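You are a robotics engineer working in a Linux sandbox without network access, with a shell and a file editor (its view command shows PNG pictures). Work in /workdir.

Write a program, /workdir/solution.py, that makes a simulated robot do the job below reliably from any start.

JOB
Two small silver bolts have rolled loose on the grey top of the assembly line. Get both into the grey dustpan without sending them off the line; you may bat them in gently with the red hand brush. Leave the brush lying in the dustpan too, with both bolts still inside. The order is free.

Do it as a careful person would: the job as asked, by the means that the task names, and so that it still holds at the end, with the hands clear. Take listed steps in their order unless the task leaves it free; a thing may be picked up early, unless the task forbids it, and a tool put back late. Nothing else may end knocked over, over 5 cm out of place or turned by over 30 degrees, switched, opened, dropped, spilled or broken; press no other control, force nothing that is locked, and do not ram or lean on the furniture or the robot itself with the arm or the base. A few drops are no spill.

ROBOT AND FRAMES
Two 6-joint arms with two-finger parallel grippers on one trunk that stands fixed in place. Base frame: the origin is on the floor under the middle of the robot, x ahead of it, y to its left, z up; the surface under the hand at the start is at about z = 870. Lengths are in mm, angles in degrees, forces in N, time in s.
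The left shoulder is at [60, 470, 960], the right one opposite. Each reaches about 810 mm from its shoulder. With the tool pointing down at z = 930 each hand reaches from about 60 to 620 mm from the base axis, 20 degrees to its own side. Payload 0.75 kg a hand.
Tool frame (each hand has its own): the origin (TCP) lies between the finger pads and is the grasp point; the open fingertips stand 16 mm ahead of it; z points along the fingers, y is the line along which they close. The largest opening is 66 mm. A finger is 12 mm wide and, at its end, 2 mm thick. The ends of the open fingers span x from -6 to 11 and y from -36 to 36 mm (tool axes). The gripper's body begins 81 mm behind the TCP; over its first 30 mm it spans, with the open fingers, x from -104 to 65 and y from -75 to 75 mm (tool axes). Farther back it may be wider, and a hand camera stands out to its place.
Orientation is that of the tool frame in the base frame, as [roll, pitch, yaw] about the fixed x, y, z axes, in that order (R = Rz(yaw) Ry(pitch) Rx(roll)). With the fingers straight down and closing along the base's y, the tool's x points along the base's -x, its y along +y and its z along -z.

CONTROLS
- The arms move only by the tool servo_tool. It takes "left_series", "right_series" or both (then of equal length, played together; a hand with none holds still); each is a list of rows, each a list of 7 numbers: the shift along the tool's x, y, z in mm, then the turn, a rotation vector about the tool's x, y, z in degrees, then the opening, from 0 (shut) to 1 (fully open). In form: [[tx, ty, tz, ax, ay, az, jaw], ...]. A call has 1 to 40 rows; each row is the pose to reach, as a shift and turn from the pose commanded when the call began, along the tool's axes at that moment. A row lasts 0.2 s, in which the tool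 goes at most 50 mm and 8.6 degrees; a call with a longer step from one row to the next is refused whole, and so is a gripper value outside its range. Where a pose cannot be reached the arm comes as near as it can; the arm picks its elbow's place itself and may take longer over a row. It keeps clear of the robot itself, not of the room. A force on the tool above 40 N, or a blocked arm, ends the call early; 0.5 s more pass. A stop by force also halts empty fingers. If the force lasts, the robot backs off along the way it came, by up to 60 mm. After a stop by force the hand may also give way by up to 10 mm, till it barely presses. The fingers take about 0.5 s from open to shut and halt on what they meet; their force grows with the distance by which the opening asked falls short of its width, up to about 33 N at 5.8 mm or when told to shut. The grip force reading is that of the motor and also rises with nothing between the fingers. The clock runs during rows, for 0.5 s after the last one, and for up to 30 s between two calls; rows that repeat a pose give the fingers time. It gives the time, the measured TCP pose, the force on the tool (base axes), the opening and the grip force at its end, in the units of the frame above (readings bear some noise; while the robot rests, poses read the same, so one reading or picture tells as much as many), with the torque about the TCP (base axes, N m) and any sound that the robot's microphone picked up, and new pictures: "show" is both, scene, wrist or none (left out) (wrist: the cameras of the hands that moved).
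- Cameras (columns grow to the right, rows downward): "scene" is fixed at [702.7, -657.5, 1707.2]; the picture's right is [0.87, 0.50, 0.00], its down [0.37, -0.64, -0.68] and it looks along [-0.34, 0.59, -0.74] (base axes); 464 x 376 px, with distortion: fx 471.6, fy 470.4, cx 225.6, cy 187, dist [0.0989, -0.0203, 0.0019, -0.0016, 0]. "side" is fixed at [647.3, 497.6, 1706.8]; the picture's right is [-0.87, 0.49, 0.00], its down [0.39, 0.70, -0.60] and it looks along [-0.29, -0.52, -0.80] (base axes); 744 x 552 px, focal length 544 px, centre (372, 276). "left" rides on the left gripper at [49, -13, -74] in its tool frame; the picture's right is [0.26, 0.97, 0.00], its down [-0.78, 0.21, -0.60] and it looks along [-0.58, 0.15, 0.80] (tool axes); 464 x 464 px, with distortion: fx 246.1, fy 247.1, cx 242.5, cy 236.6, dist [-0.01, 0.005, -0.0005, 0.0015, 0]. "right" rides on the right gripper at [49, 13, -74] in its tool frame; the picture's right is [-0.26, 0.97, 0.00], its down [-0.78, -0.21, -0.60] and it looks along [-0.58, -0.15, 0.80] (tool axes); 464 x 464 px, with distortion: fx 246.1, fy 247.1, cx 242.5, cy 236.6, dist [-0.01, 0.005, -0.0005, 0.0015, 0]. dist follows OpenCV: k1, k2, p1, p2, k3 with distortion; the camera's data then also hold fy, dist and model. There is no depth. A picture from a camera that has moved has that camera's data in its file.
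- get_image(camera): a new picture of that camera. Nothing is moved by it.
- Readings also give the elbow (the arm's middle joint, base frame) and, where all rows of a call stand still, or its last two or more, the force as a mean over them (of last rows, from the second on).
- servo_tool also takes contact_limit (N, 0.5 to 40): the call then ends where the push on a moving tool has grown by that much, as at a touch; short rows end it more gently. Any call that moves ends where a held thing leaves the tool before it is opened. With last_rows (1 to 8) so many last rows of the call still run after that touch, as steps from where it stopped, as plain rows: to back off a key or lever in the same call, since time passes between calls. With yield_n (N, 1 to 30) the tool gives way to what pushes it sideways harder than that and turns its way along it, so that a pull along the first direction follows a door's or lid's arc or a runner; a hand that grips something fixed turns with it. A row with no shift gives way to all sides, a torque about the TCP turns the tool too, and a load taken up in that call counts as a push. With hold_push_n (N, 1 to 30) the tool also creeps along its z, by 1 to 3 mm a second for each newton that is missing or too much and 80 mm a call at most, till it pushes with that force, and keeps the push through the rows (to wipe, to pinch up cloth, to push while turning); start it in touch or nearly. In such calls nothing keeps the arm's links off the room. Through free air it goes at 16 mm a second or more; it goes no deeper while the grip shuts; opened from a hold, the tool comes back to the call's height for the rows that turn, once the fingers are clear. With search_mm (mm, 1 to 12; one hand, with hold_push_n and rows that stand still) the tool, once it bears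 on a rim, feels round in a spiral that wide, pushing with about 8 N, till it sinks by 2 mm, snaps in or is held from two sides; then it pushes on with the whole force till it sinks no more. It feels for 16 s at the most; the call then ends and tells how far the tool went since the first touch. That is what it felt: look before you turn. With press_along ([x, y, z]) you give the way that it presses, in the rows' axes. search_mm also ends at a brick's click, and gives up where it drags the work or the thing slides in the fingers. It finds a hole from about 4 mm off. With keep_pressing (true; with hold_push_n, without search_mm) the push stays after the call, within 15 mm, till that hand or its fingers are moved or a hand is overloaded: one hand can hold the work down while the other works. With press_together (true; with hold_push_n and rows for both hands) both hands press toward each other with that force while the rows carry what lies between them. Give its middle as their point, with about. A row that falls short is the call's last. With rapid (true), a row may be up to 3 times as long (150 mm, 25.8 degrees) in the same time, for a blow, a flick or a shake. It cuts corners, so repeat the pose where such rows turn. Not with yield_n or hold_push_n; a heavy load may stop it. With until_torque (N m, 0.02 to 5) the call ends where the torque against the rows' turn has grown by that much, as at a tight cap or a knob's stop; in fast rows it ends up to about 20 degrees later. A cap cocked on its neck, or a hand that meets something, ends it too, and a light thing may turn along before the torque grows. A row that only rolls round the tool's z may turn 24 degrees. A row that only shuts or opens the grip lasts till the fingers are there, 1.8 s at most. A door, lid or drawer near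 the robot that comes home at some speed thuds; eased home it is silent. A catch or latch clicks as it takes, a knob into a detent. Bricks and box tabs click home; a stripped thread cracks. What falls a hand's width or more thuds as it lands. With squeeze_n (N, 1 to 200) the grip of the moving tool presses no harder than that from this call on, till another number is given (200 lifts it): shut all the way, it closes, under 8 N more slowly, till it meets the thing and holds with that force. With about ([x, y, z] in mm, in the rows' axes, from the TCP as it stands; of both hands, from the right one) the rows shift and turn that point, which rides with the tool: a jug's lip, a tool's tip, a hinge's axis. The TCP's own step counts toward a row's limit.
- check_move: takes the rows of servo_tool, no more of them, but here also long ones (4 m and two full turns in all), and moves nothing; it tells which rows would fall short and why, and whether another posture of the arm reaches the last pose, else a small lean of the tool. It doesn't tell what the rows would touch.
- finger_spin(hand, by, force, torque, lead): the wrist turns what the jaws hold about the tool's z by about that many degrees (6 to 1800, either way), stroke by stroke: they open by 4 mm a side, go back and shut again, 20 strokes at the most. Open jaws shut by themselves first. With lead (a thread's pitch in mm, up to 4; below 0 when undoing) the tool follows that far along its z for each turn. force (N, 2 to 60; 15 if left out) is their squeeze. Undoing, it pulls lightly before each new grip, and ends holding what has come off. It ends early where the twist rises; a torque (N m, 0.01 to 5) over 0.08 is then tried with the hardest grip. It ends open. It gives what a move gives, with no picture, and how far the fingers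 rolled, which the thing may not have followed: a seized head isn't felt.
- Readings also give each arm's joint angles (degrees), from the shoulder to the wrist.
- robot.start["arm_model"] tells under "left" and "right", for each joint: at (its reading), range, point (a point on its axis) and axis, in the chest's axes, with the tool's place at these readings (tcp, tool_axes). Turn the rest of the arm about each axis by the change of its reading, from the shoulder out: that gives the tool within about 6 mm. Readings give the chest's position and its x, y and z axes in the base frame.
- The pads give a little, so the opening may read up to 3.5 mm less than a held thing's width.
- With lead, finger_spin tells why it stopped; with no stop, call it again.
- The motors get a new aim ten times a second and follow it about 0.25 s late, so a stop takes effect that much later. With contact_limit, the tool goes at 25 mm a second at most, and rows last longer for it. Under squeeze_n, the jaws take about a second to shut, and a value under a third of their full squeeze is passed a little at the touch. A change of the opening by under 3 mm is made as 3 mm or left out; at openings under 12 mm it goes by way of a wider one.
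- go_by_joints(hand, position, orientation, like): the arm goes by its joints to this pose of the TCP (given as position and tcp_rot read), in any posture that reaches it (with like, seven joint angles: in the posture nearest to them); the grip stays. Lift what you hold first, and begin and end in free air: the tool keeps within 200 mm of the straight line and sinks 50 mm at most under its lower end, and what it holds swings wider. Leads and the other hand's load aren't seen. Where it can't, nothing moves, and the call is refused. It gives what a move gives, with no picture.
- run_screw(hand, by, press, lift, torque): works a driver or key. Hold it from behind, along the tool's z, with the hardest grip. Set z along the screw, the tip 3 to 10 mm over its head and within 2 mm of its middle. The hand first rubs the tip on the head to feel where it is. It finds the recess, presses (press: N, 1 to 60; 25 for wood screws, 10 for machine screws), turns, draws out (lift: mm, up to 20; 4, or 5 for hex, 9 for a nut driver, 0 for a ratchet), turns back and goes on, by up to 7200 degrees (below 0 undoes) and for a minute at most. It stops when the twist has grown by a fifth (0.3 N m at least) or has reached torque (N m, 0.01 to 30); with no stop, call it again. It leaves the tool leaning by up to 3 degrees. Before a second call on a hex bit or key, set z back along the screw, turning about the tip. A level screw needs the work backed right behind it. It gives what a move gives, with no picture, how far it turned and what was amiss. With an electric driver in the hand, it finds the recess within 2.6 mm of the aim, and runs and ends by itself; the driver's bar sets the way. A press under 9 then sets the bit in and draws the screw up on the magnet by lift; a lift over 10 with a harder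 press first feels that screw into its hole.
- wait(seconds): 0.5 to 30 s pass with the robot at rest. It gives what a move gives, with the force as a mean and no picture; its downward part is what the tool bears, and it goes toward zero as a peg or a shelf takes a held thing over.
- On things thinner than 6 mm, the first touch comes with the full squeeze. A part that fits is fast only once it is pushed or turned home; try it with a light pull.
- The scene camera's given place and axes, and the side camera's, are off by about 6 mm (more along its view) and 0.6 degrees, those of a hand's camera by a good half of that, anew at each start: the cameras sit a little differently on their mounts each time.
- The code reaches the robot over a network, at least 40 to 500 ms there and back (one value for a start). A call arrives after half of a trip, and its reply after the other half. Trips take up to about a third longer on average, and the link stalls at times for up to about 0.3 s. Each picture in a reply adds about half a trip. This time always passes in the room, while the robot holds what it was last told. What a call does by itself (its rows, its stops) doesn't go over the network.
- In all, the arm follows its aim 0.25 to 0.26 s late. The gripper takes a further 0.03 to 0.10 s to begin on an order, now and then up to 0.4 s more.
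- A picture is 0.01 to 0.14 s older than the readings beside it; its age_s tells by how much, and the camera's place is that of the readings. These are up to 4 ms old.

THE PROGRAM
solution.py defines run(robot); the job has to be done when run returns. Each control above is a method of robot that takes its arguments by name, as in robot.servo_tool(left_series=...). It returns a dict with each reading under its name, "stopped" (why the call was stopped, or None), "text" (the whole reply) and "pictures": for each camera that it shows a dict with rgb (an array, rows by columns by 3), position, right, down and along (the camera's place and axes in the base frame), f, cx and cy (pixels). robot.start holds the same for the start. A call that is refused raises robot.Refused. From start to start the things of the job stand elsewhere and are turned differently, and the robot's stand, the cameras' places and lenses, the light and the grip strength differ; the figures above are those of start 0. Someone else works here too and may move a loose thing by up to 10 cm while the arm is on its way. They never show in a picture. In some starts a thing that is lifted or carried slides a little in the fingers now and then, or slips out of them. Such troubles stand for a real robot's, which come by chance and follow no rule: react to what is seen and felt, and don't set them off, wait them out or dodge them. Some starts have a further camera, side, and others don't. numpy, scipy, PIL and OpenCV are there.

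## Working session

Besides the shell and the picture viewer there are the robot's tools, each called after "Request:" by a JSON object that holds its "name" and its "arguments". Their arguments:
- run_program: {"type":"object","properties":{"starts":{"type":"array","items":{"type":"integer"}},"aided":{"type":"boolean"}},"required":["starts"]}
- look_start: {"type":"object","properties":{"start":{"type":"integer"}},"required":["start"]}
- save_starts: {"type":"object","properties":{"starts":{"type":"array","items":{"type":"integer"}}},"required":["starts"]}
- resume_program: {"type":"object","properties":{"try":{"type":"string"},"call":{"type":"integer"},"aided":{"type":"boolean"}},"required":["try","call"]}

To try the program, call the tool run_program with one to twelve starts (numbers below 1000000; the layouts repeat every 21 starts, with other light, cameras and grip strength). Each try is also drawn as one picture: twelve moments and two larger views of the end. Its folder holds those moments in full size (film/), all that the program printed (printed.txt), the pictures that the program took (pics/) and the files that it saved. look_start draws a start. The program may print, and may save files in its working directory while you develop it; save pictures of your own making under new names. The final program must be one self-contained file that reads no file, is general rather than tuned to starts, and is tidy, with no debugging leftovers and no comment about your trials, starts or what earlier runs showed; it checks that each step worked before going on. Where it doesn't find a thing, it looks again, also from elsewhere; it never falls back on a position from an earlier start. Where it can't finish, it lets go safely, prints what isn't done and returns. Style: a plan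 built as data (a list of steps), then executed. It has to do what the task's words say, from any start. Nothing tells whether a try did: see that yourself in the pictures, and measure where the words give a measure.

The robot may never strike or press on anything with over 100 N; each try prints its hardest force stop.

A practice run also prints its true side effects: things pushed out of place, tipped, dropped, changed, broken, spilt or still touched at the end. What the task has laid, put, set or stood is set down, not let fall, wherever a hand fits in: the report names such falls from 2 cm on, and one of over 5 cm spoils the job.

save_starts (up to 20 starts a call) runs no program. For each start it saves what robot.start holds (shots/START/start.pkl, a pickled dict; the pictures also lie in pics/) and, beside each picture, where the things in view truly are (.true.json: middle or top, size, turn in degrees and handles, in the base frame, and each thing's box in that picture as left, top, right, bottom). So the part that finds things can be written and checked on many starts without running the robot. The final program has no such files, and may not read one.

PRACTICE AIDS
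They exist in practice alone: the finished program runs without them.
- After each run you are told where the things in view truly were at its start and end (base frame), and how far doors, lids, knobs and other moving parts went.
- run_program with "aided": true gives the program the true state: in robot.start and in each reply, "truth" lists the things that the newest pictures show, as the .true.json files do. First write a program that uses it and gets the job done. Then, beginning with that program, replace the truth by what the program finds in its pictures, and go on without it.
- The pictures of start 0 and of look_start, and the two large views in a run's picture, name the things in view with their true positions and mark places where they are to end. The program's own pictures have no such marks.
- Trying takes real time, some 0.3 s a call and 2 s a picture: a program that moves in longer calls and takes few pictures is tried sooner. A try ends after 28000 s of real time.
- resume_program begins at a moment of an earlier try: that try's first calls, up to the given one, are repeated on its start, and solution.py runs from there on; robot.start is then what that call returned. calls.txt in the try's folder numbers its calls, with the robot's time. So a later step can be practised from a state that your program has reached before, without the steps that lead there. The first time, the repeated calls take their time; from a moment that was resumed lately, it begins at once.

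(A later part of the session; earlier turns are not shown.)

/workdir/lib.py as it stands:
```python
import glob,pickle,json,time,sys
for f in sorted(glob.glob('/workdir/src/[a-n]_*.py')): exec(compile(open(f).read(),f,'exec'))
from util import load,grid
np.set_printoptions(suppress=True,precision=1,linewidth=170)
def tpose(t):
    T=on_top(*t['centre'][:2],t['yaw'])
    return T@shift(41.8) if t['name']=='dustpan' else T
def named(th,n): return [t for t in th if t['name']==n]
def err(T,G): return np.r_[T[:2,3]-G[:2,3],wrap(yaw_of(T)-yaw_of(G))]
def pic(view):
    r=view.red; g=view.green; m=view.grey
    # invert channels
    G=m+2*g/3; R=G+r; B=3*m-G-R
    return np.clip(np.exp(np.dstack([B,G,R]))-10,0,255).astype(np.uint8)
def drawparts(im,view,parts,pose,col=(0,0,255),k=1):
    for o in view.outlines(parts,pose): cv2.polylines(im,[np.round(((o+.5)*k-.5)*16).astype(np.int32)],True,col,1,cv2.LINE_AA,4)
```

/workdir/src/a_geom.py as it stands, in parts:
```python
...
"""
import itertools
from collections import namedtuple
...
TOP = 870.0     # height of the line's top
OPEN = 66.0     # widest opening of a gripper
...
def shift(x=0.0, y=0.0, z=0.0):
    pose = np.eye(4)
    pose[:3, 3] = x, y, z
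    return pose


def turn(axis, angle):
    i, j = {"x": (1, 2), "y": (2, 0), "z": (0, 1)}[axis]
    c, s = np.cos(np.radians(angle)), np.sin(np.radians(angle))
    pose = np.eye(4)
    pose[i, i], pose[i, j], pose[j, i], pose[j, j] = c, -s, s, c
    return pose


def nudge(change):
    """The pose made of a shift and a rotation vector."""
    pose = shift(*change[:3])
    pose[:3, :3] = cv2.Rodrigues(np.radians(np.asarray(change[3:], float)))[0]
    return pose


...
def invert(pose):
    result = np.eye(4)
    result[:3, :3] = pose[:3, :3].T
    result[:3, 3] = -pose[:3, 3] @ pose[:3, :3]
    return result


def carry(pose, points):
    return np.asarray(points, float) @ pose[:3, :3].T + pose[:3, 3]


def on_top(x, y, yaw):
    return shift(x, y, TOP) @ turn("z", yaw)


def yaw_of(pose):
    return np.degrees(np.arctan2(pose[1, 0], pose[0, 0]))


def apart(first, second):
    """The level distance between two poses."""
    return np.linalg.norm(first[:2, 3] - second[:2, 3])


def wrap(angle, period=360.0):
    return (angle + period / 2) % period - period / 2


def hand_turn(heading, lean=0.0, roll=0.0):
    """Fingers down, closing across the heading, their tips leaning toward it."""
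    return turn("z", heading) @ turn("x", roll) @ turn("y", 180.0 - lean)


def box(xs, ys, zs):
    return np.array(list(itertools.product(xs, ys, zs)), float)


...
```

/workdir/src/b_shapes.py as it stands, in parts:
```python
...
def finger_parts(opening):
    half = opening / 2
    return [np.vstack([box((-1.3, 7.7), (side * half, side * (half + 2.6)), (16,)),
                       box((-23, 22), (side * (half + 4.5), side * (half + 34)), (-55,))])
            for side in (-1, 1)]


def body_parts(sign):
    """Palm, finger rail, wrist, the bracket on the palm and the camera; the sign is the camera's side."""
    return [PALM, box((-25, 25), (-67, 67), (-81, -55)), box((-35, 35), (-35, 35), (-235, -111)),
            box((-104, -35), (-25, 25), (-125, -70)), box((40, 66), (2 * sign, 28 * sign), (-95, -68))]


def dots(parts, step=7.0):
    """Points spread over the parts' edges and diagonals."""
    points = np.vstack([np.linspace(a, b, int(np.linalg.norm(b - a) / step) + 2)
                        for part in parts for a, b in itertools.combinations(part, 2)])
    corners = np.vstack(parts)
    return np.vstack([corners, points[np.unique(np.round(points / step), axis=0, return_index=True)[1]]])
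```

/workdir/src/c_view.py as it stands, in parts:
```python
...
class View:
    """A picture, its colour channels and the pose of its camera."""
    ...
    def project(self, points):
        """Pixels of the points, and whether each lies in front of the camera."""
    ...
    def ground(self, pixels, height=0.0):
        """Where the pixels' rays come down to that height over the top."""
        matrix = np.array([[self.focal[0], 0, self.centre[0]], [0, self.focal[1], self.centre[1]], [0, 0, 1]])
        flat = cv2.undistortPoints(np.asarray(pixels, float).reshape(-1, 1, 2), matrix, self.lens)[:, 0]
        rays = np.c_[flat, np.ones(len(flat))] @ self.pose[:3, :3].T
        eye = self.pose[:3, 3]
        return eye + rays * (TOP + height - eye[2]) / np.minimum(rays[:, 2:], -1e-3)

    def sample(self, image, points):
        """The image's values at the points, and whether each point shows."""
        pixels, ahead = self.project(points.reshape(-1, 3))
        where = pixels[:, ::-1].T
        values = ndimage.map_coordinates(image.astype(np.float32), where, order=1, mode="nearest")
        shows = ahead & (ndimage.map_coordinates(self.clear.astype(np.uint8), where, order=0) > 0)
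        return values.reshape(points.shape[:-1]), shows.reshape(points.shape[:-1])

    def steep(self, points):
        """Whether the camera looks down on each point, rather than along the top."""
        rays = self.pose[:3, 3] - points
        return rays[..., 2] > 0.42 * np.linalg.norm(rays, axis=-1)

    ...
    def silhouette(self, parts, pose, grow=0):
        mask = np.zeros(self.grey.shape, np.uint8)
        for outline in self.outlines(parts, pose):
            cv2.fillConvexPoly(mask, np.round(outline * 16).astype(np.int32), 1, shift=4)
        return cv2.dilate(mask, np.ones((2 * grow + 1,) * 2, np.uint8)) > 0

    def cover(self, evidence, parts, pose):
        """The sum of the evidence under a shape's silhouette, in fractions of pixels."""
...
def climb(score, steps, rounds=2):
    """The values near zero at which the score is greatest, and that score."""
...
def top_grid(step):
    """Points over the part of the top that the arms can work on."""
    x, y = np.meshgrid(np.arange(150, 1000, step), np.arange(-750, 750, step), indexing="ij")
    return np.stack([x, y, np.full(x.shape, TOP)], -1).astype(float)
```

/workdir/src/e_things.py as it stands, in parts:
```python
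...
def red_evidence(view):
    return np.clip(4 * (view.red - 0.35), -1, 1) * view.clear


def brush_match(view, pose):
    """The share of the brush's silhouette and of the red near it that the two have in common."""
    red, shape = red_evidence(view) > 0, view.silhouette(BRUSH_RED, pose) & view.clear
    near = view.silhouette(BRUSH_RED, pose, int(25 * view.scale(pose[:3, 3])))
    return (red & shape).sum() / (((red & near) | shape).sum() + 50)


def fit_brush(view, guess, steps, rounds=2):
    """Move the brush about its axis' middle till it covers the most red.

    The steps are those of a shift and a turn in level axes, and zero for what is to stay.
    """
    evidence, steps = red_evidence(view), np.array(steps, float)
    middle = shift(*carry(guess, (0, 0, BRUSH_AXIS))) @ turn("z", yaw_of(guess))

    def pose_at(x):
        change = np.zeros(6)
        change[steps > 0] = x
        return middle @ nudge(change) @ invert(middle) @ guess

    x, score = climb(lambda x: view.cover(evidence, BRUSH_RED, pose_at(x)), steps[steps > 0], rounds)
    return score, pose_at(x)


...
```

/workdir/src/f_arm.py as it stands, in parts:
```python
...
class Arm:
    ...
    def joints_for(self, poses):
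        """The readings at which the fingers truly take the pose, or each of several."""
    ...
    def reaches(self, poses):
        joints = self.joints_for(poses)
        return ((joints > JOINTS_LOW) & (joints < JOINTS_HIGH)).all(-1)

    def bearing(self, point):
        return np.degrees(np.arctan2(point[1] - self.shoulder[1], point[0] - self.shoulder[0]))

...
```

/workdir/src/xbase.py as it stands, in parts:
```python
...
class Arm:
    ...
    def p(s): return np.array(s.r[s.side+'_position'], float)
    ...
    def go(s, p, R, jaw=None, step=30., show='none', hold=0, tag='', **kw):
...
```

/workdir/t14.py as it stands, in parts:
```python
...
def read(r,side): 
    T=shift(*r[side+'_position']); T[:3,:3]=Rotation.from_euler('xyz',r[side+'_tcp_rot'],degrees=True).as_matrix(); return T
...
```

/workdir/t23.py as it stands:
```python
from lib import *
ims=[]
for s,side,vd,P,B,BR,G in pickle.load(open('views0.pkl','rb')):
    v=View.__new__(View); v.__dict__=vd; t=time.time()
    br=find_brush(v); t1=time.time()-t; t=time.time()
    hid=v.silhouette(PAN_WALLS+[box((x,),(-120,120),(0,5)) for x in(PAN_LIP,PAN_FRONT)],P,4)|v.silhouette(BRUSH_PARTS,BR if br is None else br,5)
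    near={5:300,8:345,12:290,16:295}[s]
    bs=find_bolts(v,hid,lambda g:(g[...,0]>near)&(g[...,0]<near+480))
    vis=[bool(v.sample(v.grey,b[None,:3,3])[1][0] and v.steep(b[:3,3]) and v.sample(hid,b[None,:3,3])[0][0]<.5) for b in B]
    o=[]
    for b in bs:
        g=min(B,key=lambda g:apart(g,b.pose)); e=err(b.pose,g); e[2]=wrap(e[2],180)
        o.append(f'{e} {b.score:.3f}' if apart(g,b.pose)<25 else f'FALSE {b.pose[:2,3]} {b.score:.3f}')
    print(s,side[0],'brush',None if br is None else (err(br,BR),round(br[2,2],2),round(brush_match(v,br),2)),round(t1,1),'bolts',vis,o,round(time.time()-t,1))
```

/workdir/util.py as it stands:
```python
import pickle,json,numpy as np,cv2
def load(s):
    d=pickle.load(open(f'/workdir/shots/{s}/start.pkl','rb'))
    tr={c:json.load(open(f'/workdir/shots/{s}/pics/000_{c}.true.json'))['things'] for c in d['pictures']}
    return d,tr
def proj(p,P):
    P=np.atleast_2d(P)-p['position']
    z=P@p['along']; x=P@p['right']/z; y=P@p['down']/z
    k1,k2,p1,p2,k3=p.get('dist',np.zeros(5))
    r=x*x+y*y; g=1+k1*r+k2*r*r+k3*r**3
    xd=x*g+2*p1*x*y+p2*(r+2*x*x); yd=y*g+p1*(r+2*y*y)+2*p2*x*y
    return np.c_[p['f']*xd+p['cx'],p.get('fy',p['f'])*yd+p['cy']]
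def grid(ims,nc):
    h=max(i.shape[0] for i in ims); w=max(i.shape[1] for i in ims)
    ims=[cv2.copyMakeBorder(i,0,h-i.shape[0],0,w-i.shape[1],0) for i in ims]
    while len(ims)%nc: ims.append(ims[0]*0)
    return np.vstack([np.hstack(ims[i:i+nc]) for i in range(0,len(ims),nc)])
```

View /workdir/v/a.png

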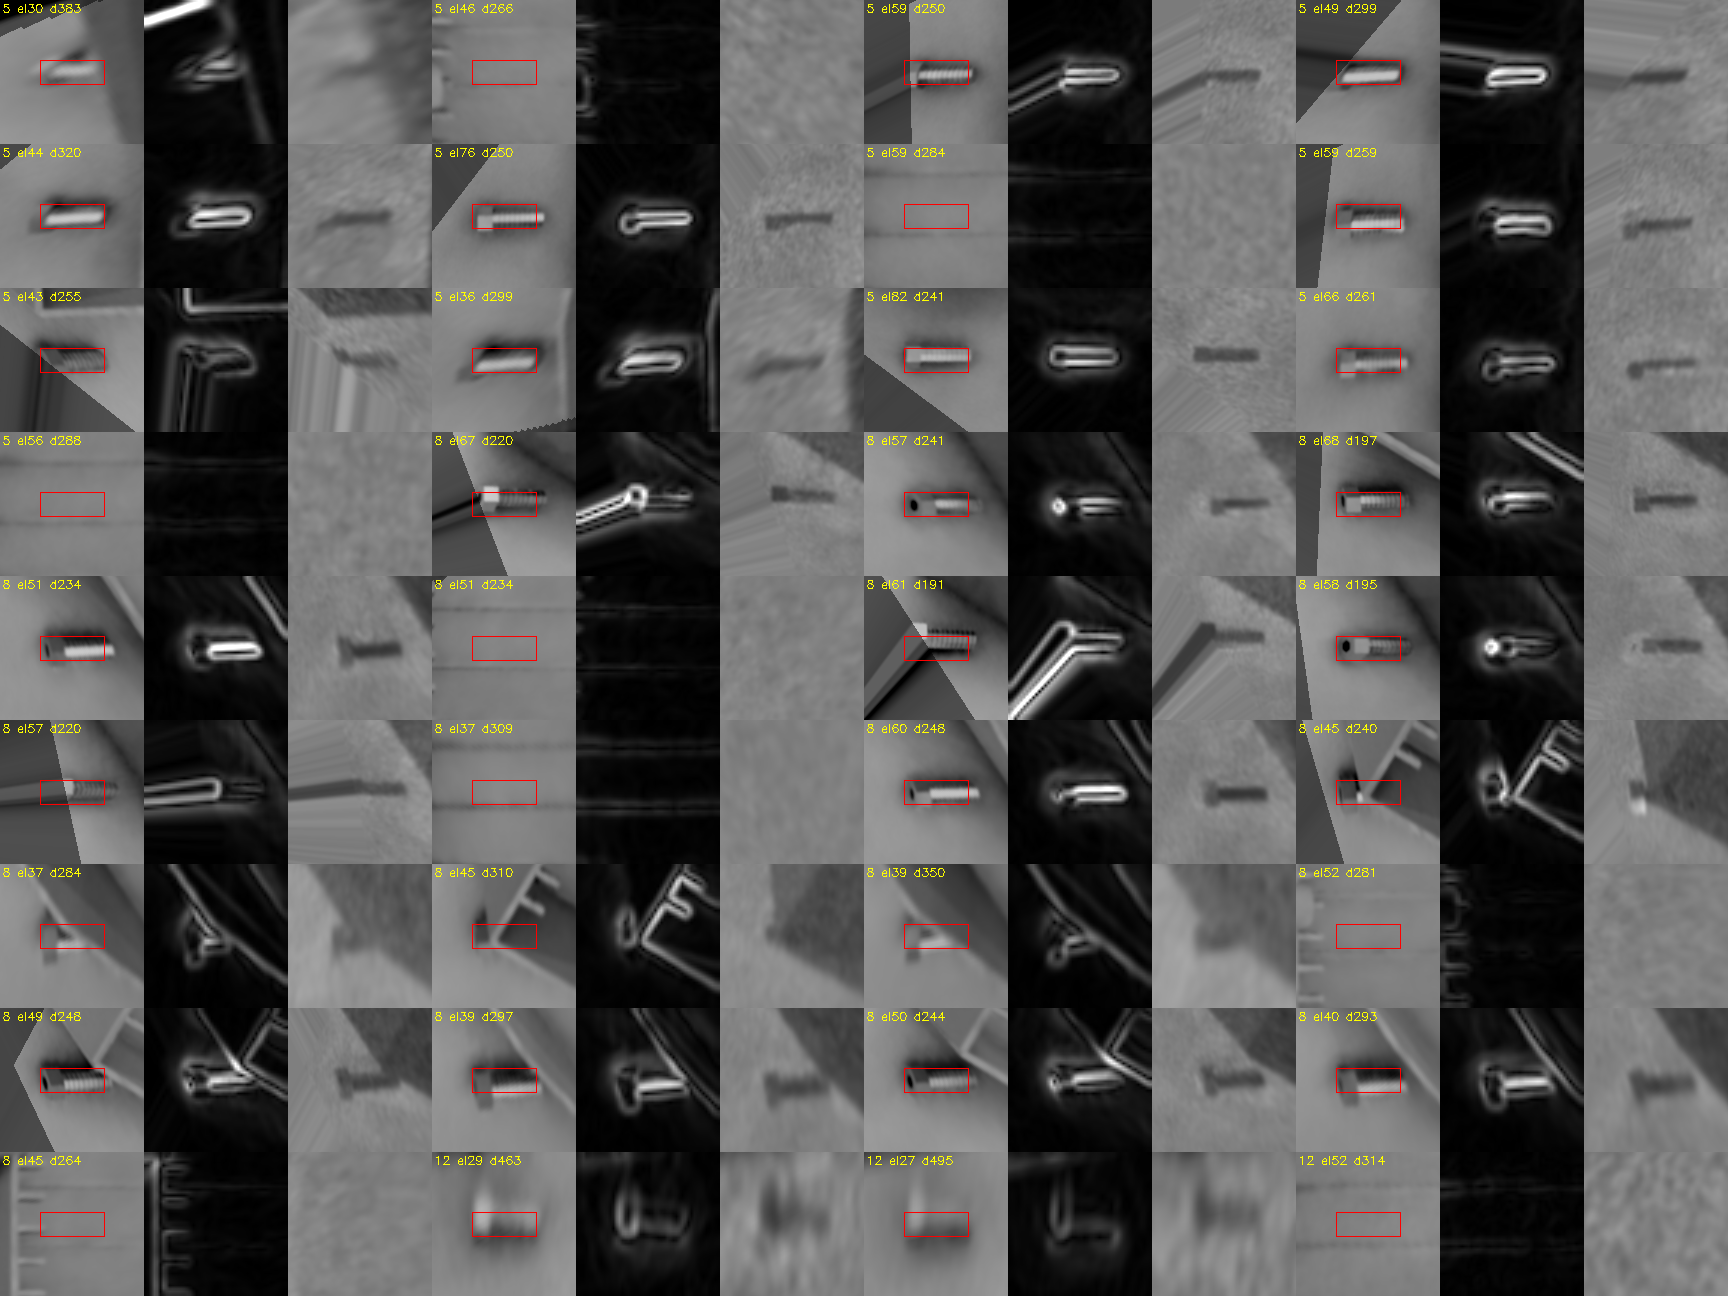

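```bash
cd /workdir && python3 - <<'E'
s=open('/workdir/src/e_things.py').read()
s=s[:s.index('def fit_brush')]+'''def brush_share(view, pose):
    """How much of the brush's length the picture shows."""
    return view.sample(view.grey, carry(pose, [(x, 0, BRUSH_AXIS) for x in range(-140, 141, 10)]))[1].mean()


def fit_brush(view, guess, steps, frame=None, rounds=2):
    """Move the brush till it covers the most red; give that cover and the pose.

    The steps are those of a shift and a turn in the frame, and zero for what is to stay.
    """
    evidence, steps = red_evidence(view), np.array(steps, float)
    if frame is None:
        frame = shift(*carry(guess, (0, 0, BRUSH_AXIS))) @ turn("z", yaw_of(guess))
    local = invert(frame) @ guess

    def pose_at(x):
        change = np.zeros(6)
        change[steps > 0] = x
        return frame @ nudge(change) @ local

    x, score = climb(lambda x: view.cover(evidence, BRUSH_RED, pose_at(x)), steps[steps > 0], rounds)
    return score, pose_at(x)


def find_brush(view):
    """The pose of the brush in a picture, or None."""
    grid = top_grid(5.0) + (0, 0, 40)
    red, shows = view.sample(red_evidence(view), grid)
    red = (red > 0) & shows & view.steep(grid)
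    labels, count = ndimage.label(ndimage.binary_dilation(red, iterations=4))
    sizes = ndimage.sum(red, labels, range(count + 1))
    if sizes.max() < 80:
        return None
    middle, yaw, _ = outline_of(grid[red & (labels == sizes.argmax())])
    pixel = view.project(middle[None])[0]
    fits = []
    for rest, flip in itertools.product(BRUSH_RESTS, (0, 180)):
        x, y, _ = view.ground(pixel, carry(rest, (0, 0, BRUSH_AXIS))[2])[0]
        fits.append(fit_brush(view, on_top(x, y, yaw + flip) @ rest, (30, 8, 0, 0, 0, 4)))
    fits.sort(key=lambda fit: -fit[0])
    score, pose = fits[0]
    if brush_match(view, pose) < 0.87:
        slanted = [fit_brush(view, guess, (8, 8, 12, 15, 8, 3)) for _, guess in fits[:3]]
        pose = max(slanted + [(1.08 * score, pose)], key=lambda fit: fit[0])[1]
    return pose if brush_match(view, pose) > 0.7 else None


def outline_of(points):
    """Middle, direction, length and width of a level patch of points."""
    mean = points.mean(0)
    axes = np.linalg.svd(points - mean, full_matrices=False)[2][:2]
    low, high = np.percentile((points - mean) @ axes.T, (2, 98), axis=0)
    return mean + (low + high) / 2 @ axes, np.degrees(np.arctan2(axes[0, 1], axes[0, 0])), high - low


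def find_bolts(view, hidden, allowed):
    """Bolts show as short bars of sharp contrast with quiet ground round them.

    Hidden is the part of the picture that other things cover; allowed tells where a bolt may lie.
    """
    step = 1.5
    grid = top_grid(step) + (0, 0, 5)
    grey, shows = view.sample(view.grey, grid)
    shows &= (view.sample(hidden, grid)[0] < 0.01) & view.steep(grid) & allowed(grid)
    shows = ndimage.binary_erosion(shows, iterations=2)
    if not shows.any():
        return []
    slope = np.hypot(*np.gradient(cv2.GaussianBlur(grey, (0, 0), 0.6), step))
    sharp = shows & (slope > max(0.025, 5 * np.median(slope[shows])))
    labels = ndimage.label(ndimage.binary_closing(sharp, iterations=2))[0]
    bolts = []
    for index, window in enumerate(ndimage.find_objects(labels), 1):
        window = tuple(slice(max(part.start - 3, 0), part.stop + 3) for part in window)
        patch = ndimage.binary_fill_holes(labels[window] == index)
        if not 220 < patch.sum() * step ** 2 < 1100:
            continue
        middle, yaw, (length, width) = outline_of(grid[window][patch])
        border = ndimage.binary_dilation(patch, iterations=2) & ~patch
        if (24 < length < 52 and 8 < width < 28 and shows[window][border].mean() > 0.7
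                and np.percentile(slope[window][patch], 90) > 0.045):
            bolts.append(on_top(*middle[:2], yaw))
    return bolts
'''
open('/workdir/src/e_things.py','w').write(s)
E
sed -i 's/b\.pose/b/g; s/ {b.score:.3f}//g' t23.py && sed -i 's/near={5:300/near={5:232/; s/12:290/12:235/; s/^    print(s,side/    if bs or any(vis) or br is not None: print(s,side/' t23.py && python3 t23.py | sed 's/np.float64//g; s/array//g'
```

```text
5 l brush None 0.0 bolts [False, True] ['[ -2.  -12.6  -2.4]'] 0.1
5 l brush None 0.0 bolts [False, True] ['[ -1.5  -8.  -17.8]'] 0.1
5 l brush None 0.0 bolts [False, True] ['[-4.3 -4.7 -9.1]'] 0.1
5 l brush (([ -0.3, -10.7,  -2.9]), (1.0), (0.9)) 0.2 bolts [False, True] ['[-0.  -6.9 -1.8]'] 0.1
5 l brush None 0.0 bolts [False, True] ['[ 0.3 -7.7  3.3]'] 0.1
5 l brush None 0.0 bolts [True, True] ['[ -1.7   1.7 -27.3]'] 0.1
5 l brush None 0.0 bolts [True, True] ['[-0.8 -7.1 -1. ]', '[-1.  -6.7  1.8]'] 0.1
5 r brush None 0.0 bolts [False, False] ['FALSE [459.6 104.8]'] 0.1
8 l brush None 0.0 bolts [True, True] ['[-4.4 -0.2  2.7]'] 0.1
8 l brush None 0.0 bolts [True, True] ['[-3.8 -3.6  4.5]', '[-6.3 -1.7  0.2]'] 0.1
8 l brush None 0.0 bolts [True, True] ['[-3.6 -0.6  6.7]'] 0.1
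8 l brush None 0.0 bolts [False, True] [] 0.1
8 l brush None 0.0 bolts [True, True] ['[-4.8 -1.1  7.9]'] 0.1
8 l brush None 0.0 bolts [True, True] ['[-8.6  4.  37.4]', '[-10.6   8.2  62.6]'] 0.1
8 l brush None 0.0 bolts [True, True] ['[-7.6  1.4 23.6]', '[-8.5  5.1 33.3]'] 0.2
8 r brush (([  53.8,   28.1, -179.8]), (1.0), (0.96)) 0.2 bolts [False, False] [] 0.1
8 r brush (([-5.1, -0.5, -0.6]), (1.0), (0.96)) 0.2 bolts [False, False] [] 0.1
12 l brush None 0.0 bolts [False, False] ['FALSE [490.3 163.4]'] 0.1
12 l brush None 0.0 bolts [False, True] [] 0.1
12 l brush None 0.0 bolts [False, True] [] 0.1
12 l brush None 0.0 bolts [False, True] ['FALSE [491.9 164.6]'] 0.1
12 l brush None 0.0 bolts [True, False] ['[-0.1  0.6 22.5]'] 0.1
12 r brush None 0.0 bolts [True, False] [] 0.1
12 r brush None 0.0 bolts [False, True] ['[-3.2  5.  16.8]'] 0.1
12 r brush None 0.0 bolts [True, True] ['[ 3.2  1.7 56.6]', '[-4.5  2.5 13.9]'] 0.1
16 r brush None 0.0 bolts [True, False] [] 0.2
16 r brush None 0.0 bolts [True, False] [] 0.1
```

```bash
cd /workdir && cat > src/g_scene.py <<'E'


# --------------------------------------------------------------- the scene

CELL = 3.0
MAP = top_grid(CELL)
CLUTTER_HEIGHT = 100.0


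class Scene:
    """What is known of the line and of the things on it."""

    def __init__(self):
        self.pan = None
        self.brush = None
        self.bolts = []
        self.bare_votes = np.zeros(MAP.shape[:2])
        self.other_votes = np.zeros(MAP.shape[:2])
        self.near, self.far = 200.0, 720.0      # the line's edges

    def on_line(self, points):
        return (points[..., 0] > self.near) & (points[..., 0] < self.far)

    def in_pan(self, points, margin=0.0):
        """Whether each point lies over the pan's floor."""
        x, y, _ = carry(invert(self.pan), points).T
        return (x > PAN_BACK + margin) & (x < PAN_LIP - margin) & (abs(y) < PAN_SIDE - margin)

    def stowed_bolts(self):
        return [bolt for bolt in self.bolts if self.in_pan(bolt[:3, 3])]

    def loose_bolts(self):
        return [bolt for bolt in self.bolts if not self.in_pan(bolt[:3, 3])]

    def brush_stowed(self):
        if self.brush is None:
            return False
        head = carry(self.brush, [(x, 0, BRUSH_AXIS) for x in (0, 35, 70)])
        return self.in_pan(head, 5).all() and head[:, 2].max() < TOP + BRUSH_AXIS + 20

    def study(self, view):
        """Take in the line and the bolts from a picture; pan and brush are taken as known."""
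        lip_lines = [box((x,), (-PAN_SIDE, PAN_SIDE), (0, 5)) for x in (PAN_LIP, PAN_FRONT)]
        hidden = view.silhouette(PAN_WALLS + lip_lines, self.pan, 4)
        if self.brush is not None:
            hidden |= view.silhouette(BRUSH_PARTS, self.brush, 5)
        self.map_top(view, hidden | view.silhouette([PAN_BASE], self.pan, 4))
        found = find_bolts(view, hidden, self.on_line)

        def ruled_out(bolt):
            points = carry(bolt, box((-24, 0, 24), (-16, 0, 16), (5,)))
            covered, shows = view.sample(hidden, points)
            return (shows & (covered < 0.01)).all() and np.linalg.norm(bolt[:3, 3] - view.pose[:3, 3]) < 350

        self.bolts = found + [bolt for bolt in self.bolts
                              if not ruled_out(bolt) and all(apart(bolt, other) > 22 for other in found)]
        return found

    def map_top(self, view, hidden):
        """Vote on where the bare top lies, and place the line's edges by the votes."""
        grey, shows = view.sample(view.grey, MAP)
        green = view.sample(cv2.GaussianBlur(view.green, (0, 0), 2.0), MAP)[0]
        shows &= (view.sample(hidden, MAP)[0] < 0.01) & view.steep(MAP)
        sure = shows & (abs(MAP[..., 0] - self.pan[0, 3]) < 130)
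        if sure.sum() < 1500:
            return
        bare = (abs(grey - np.median(grey[sure])) < 0.45) & (abs(green - np.median(green[sure])) < 0.022)
        self.bare_votes += shows & bare
        self.other_votes += shows & ~bare
        profile = self.bare_votes.sum(1) - 0.7 * self.other_votes.sum(1)
        rows, middle = MAP[:, 0, 0], int((self.pan[0, 3] - MAP[0, 0, 0]) / CELL)
        self.far = rows[middle + np.cumsum(profile[middle:]).argmax()]
        self.near = rows[middle - np.cumsum(profile[middle::-1]).argmax()]


class Room:
    """The heights of what stands on the line, to keep the hands clear of it."""

    def __init__(self, scene, brush=True, without_bolt=None):
        clutter = (scene.other_votes > 2 * scene.bare_votes) & scene.on_line(MAP)
        self.heights = CLUTTER_HEIGHT * ndimage.binary_opening(clutter, np.ones((15, 15))).astype(np.float32)
        self.heights[MAP[..., 0] > scene.far + 5] = 1000
        self.widened = {}
        if scene.pan is not None:
            self.add(PAN_WALLS, scene.pan)
        if brush and scene.brush is not None:
            self.add(BRUSH_PARTS, scene.brush)
        for bolt in scene.bolts:
            if bolt is not without_bolt:
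                self.add(BOLT_PARTS, bolt)

    def add(self, parts, pose):
        for part in parts:
            corners = carry(pose, part)
            outline = cv2.convexHull(np.round((corners - MAP[0, 0])[:, 1::-1] / CELL * 16).astype(np.int32))
            layer = cv2.fillConvexPoly(np.zeros_like(self.heights), outline, corners[:, 2].max() - TOP, shift=4)
            self.heights = np.maximum(self.heights, layer)

    def clears(self, points, margin, grounded=0):
        """Whether the points keep the margin; the first so many may touch the top or the pan's floor."""
        if margin not in self.widened:
            size = 2 * int(margin / CELL) + 1
            self.widened[margin] = cv2.dilate(self.heights, cv2.getStructuringElement(cv2.MORPH_ELLIPSE, (size, size)))
        cells = np.clip(np.round((points - MAP[0, 0])[:, :2] / CELL).astype(int), 0, np.subtract(MAP.shape[:2], 1))
        free = points[:, 2] - TOP - margin
        free[:grounded] = np.maximum(free[:grounded], 8.0)
        return (free >= self.widened[margin][cells[:, 0], cells[:, 1]]).all()

    def crowding(self, points, grounded):
        """A cost for the nearness of other things; infinite where the points would hit them."""
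        cost = np.inf
        for margin, price in ((2, 60), (4, 35), (7, 15), (10, 6), (13, 0)):
            if not self.clears(points, margin, grounded):
                break
            cost = price
        return cost
E
cat > src/h_plans.py <<'E'


# ---------------------------------------------------------------- planning

Grasp = namedtuple("Grasp", "pose opening")
BOLT_GRIP = np.array([3.2, 0.0, 12.0])      # where a bolt's middle lies between the pads
BRUSH_BALANCE = 35.0                        # where the brush balances along its length
LEANS = (-30, -20, -10, 0, 8, 16, 24, 30, 35, 40, 44, 47, 50, 52)
BRUSH_DOTS, BOLT_DOTS = dots(BRUSH_PARTS), dots(BOLT_PARTS)


@functools.lru_cache(maxsize=None)
def hand_dots(sign, opening):
    """Points on a hand, those of the fingers first, and how many these are."""
    fingers = dots(finger_parts(opening), 5.0)
    return np.vstack([fingers, dots(body_parts(sign), 10.0)]), len(fingers)


def hand_crowding(room, arm, grasp):
    points, fingers = hand_dots(arm.sign, round(grasp.opening / 2) * 2)
    return room.crowding(carry(grasp.pose, points), fingers)


def cheapest(options, surcharge):
    """Of (cost, item) pairs, the one whose cost is least with its surcharge; (inf, None) if none will do."""
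    best = np.inf, None
    for cost, item in sorted(options, key=lambda option: option[0]):
        if cost >= best[0]:
            break
        total = cost + surcharge(item)
        if total < best[0]:
            best = total, item
    return best


def within_reach(arm, options):
    if not options:
        return []
    poses = np.array([grasp.pose for _, grasp in options])
    reached, joints = arm.reaches(poses), arm.joints_for(poses)
    strain = 0.1 * abs(joints[:, 5]) + 0.1 * abs(joints[:, 3]) + 0.6 * np.maximum(40 - joints[:, 2], 0)
    return [(cost + extra, grasp) for (cost, grasp), extra, fine in zip(options, strain, reached) if fine]


def standing(hand, x, y, height, points):
    """The hand with its bolt grip over (x, y) and the lowest of the points at that height."""
    grip = carry(hand, BOLT_GRIP)
    return shift(x - grip[0], y - grip[1], TOP + height - carry(hand, points)[:, 2].min()) @ hand


def plan_bolt_grasp(scene, arm, bolt):
    """Across the shank if that can be done, else end to end or askew."""
    floor = PAN_FLOOR if abs(carry(invert(scene.pan), bolt[:3, 3]) - (23, 0, 0)).max() < 110 else 0.0
    options = []
    for angle, lean, roll, spare in itertools.product(np.arange(0, 360, 7.5), LEANS, (-7, 0, 7), (24, 14)):
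        skew = abs(wrap(angle, 180))
        opening = 32 * np.sin(np.radians(skew)) + 13 * np.cos(np.radians(skew)) + spare
        pose = standing(hand_turn(yaw_of(bolt) + angle, lean, roll), *bolt[:2, 3], floor, finger_parts(opening)[roll > 0])
        cost = np.interp(skew, (0, 15, 30, 60, 78, 90), (0, 3, 18, 75, 45, 35))
        options.append((cost + 0.3 * abs(lean) + 2 * abs(roll) + 1.5 * (24 - spare), Grasp(pose, opening)))
    room = Room(scene, without_bolt=bolt)
    return cheapest(within_reach(arm, options), lambda grasp: hand_crowding(room, arm, grasp))


def plan_bolt_release(scene, arm, brush_place):
    """Deep in the pan, away from the other bolt and from where the brush is to go."""
    room = Room(scene)
    keep_off = [bolt[:3, 3] for bolt in scene.stowed_bolts()]
    if brush_place is not None:
        keep_off += list(carry(brush_place, [(x, 0, 0) for x in range(0, 131, 10)]))
    lowest = np.vstack([FINGERTIP, arm.load])
    level = np.degrees(np.arccos(np.clip(-arm.pose[2, 2], -1, 1)))
    options = []
    for x, y in itertools.product(range(-50, 51, 10), range(-90, 91, 10)):
        spot = carry(scene.pan, (x, y, 0))
        room_left = min((np.linalg.norm(spot - other) for other in keep_off), default=99)
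        spot_cost = 1.5 * max(65 - room_left, 0) + 0.1 * (x + 50) + 0.6 * max(x - 15, 0)
        if room_left < 30:
            continue
        for heading, lean in itertools.product(range(-90, 91, 15), LEANS[3:]):
            pose = standing(hand_turn(arm.bearing(spot) + heading, lean), *spot[:2], PAN_FLOOR + 2, lowest)
            options += [(spot_cost + 0.1 * lean + 0.35 * abs(lean - level) + 2.5 * drop,
                         Grasp(shift(z=drop) @ pose, min(arm.width + 16, OPEN))) for drop in (0, 8)]
    return cheapest(within_reach(arm, options), lambda grasp: hand_crowding(room, arm, grasp))


def brush_grasps(arm, brush):
    """Across the head of an upright brush, or across the handle of any."""
    options = []
    for x, flip, lean, roll in itertools.product((-110, -85, -60, -35, 20, 35, 50, 65, 80, 95, 110), (0, 180),
                                                 LEANS, (-40, -30, -20, -10, 0, 10, 20, 30, 40)):
        if x > 0 and (abs(brush[2, 2]) < 0.9 or abs(roll) > 10):
            continue
        point = carry(brush, (x, 0, 56 if x > 0 else 61.7 - x / 21))
        hand = hand_turn(yaw_of(brush) + flip, lean, roll)
        pose = shift(*(point - carry(hand, (2, 0, 0)))) @ hand
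        pose[2, 3] += max(TOP + PAN_FLOOR + 2 - carry(pose, np.vstack(finger_parts(OPEN)))[:, 2].min(), 0)
        if np.linalg.norm(pose[:3, 3] - point) < 9:
            cost = 0.6 * abs(x - BRUSH_BALANCE) + 0.25 * abs(lean) + (2.5 if x > 0 else 0.6) * abs(roll)
            options.append((cost, Grasp(pose, OPEN if x > 0 else 54.0)))
    return within_reach(arm, options)


def brush_places(scene, room, rest):
    """Costs and poses of the brush in the pan: its head on the floor, its middle near the pan's."""
    shape = carry(rest, BRUSH_DOTS)
    foot = carry(rest, np.vstack(BRISTLES + BRUSH_HEAD))
    places = []
    for yaw, x, y in itertools.product(range(0, 360, 12), range(-48, 61, 12), range(-72, 73, 12)):
        pose = scene.pan @ shift(x, y, PAN_FLOOR) @ turn("z", yaw)
        if scene.in_pan(carry(pose, foot)).all():
            end = np.array([x - 23, y]) - 142 * turn("z", yaw)[:2, 0]
            overhang = max((abs(end) - (107, PAN_SIDE)).max(), 0)
            cost = 0.3 * np.hypot(x - 10, y) + 0.2 * overhang + room.crowding(carry(pose, shape), len(shape))
            places += [(cost, pose @ rest)] * (cost < np.inf)
    return places


def rest_of(brush):
    """The way of lying on a level floor that is nearest to the brush's present one."""
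    return max(BRUSH_RESTS, key=lambda rest: rest[2, :3] @ brush[2, :3])


def plan_brush_release(room, arm, places, held, opening):
    """The best pose of a hand that holds the brush like this, to leave it at one of the places."""
    options = [(cost + 15 * (1 + pose[2, 2]), Grasp(pose, opening))
               for cost, pose in ((cost, place @ invert(held)) for cost, place in places)]
    return cheapest(within_reach(arm, options), lambda grasp: hand_crowding(room, arm, grasp))


def plan_brush(scene, arm):
    """The cheapest grasp of the brush from which it can be laid in the pan: cost, grasp and place."""
    room = Room(scene, brush=False)
    places = brush_places(scene, room, rest_of(scene.brush))

    def release_for(grasp):
        return plan_brush_release(room, arm, places, invert(grasp.pose) @ scene.brush, grasp.opening)

    def surcharge(grasp):
        body = carry(invert(scene.brush) @ grasp.pose, np.vstack(body_parts(arm.sign)))
        if np.hypot(body[:, 1], body[:, 2] - BRUSH_AXIS).min() < 15:
            return np.inf
        crowding = hand_crowding(room, arm, grasp)
        return crowding if crowding == np.inf else crowding + release_for(grasp)[0]

    cost, grasp = cheapest(brush_grasps(arm, scene.brush), surcharge)
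    return cost, grasp, grasp and release_for(grasp)[1].pose @ invert(grasp.pose) @ scene.brush
E
sed -i 's/^import itertools/import functools\nimport itertools/' src/a_geom.py
cat > t25.py <<'E'
from lib import *
class Fake:
    def __init__(s,start): s.start=start
NEAR={}
def world(s):
    d,tr=load(s); al=lambda n:[tpose(t) for t in max((named(t,n) for t in tr.values()),key=len)]
    sc=Scene(); sc.pan=al('dustpan')[0]; sc.brush=al('hand brush')[0]; sc.bolts=al('terminal bolt')
    # line edges from fixed views
    for c in('scene','side'):
        v=View(d['pictures'][c]); v.steep=lambda g:np.ones(g.shape[:2],bool); sc.map_top(v,v.silhouette(PAN_WALLS+[PAN_BASE],sc.pan,4)|v.silhouette(BRUSH_PARTS,sc.brush,4))
    sc.far=max(sc.far,sc.near+487); sc.other_votes*=0
    return d,sc
def desc(A,g):
    T=g.pose; return f'lean {np.degrees(np.arccos(-T[2,2])):.0f} roll {np.degrees(np.arcsin(T[2,1])):.0f} q {np.round(A.joints_for(T)[2:]).astype(int)}'
if __name__=='__main__':
  for s in range(21):
    d,sc=world(s); L,R=Arm(Fake(d),'left'),Arm(Fake(d),'right'); t=time.time()
    c,g,pl=plan_brush(sc,R); print(s,'edges',sc.near,sc.far,'pan',sc.pan[:2,3].round(),round(yaw_of(sc.pan)),'| brush',round(c,0),g and (desc(R,g),round(carry(invert(sc.brush),g.pose[:3,3])[0]),(invert(sc.pan)@pl)[:2,3].round(),round(yaw_of(invert(sc.pan)@pl))),round(time.time()-t,1))
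    for b in list(sc.bolts):
        t=time.time(); c,g=plan_bolt_grasp(sc,L,b); o=f'     bolt {b[:2,3]} {c:.0f} '
        if g:
            o+=desc(L,g)+f' skew {abs(wrap(np.degrees(np.arctan2(g.pose[1,1],g.pose[0,1]))+90-yaw_of(b),180)):.0f} {time.time()-t:.1f}s'; t=time.time()
            L.reading=dict(d,**{'left_joint angles':np.insert(L.joints_for(g.pose)*L.mirror,2,0),'left_grip_width':8}); L.load=carry(invert(g.pose)@b,BOLT_DOTS)
            sc.bolts=[x for x in sc.bolts if x is not b]; c,r=plan_bolt_release(sc,L,pl); o+=f' -> {c:.0f} '
            if r: p=carry(r.pose,BOLT_GRIP); o+=desc(L,r)+f' {carry(invert(sc.pan),p).round()} {time.time()-t:.1f}s'; sc.bolts.append(on_top(*p[:2],0))
        print(o)
E
python3 t25.py | sed 's/np.float64//g; s/array//g'
```

```text
Traceback (most recent call last):
  File "/workdir/t25.py", line 18, in <module>
    c,g,pl=plan_brush(sc,R); print(s,'edges',sc.near,sc.far,'pan',sc.pan[:2,3].round(),round(yaw_of(sc.pan)),'| brush',round(c,0),g and (desc(R,g),round(carry(invert(sc.brush),g.pose[:3,3])[0]),(invert(sc.pan)@pl)[:2,3].round(),round(yaw_of(invert(sc.pan)@pl))),round(time.time()-t,1))
           ~~~~~~~~~~^^^^^^
  File "/workdir/src/h_plans.py", line 134, in plan_brush
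    places = brush_places(scene, room, rest_of(scene.brush))
  File "/workdir/src/h_plans.py", line 115, in brush_places
    places += [(cost, pose @ rest)] * (cost < np.inf)
              ~~~~~~~~~~~~~~~~~~~~~~^~~~~~~~~~~~~~~~~
TypeError: can't multiply sequence by non-int of type 'numpy.bool'
```

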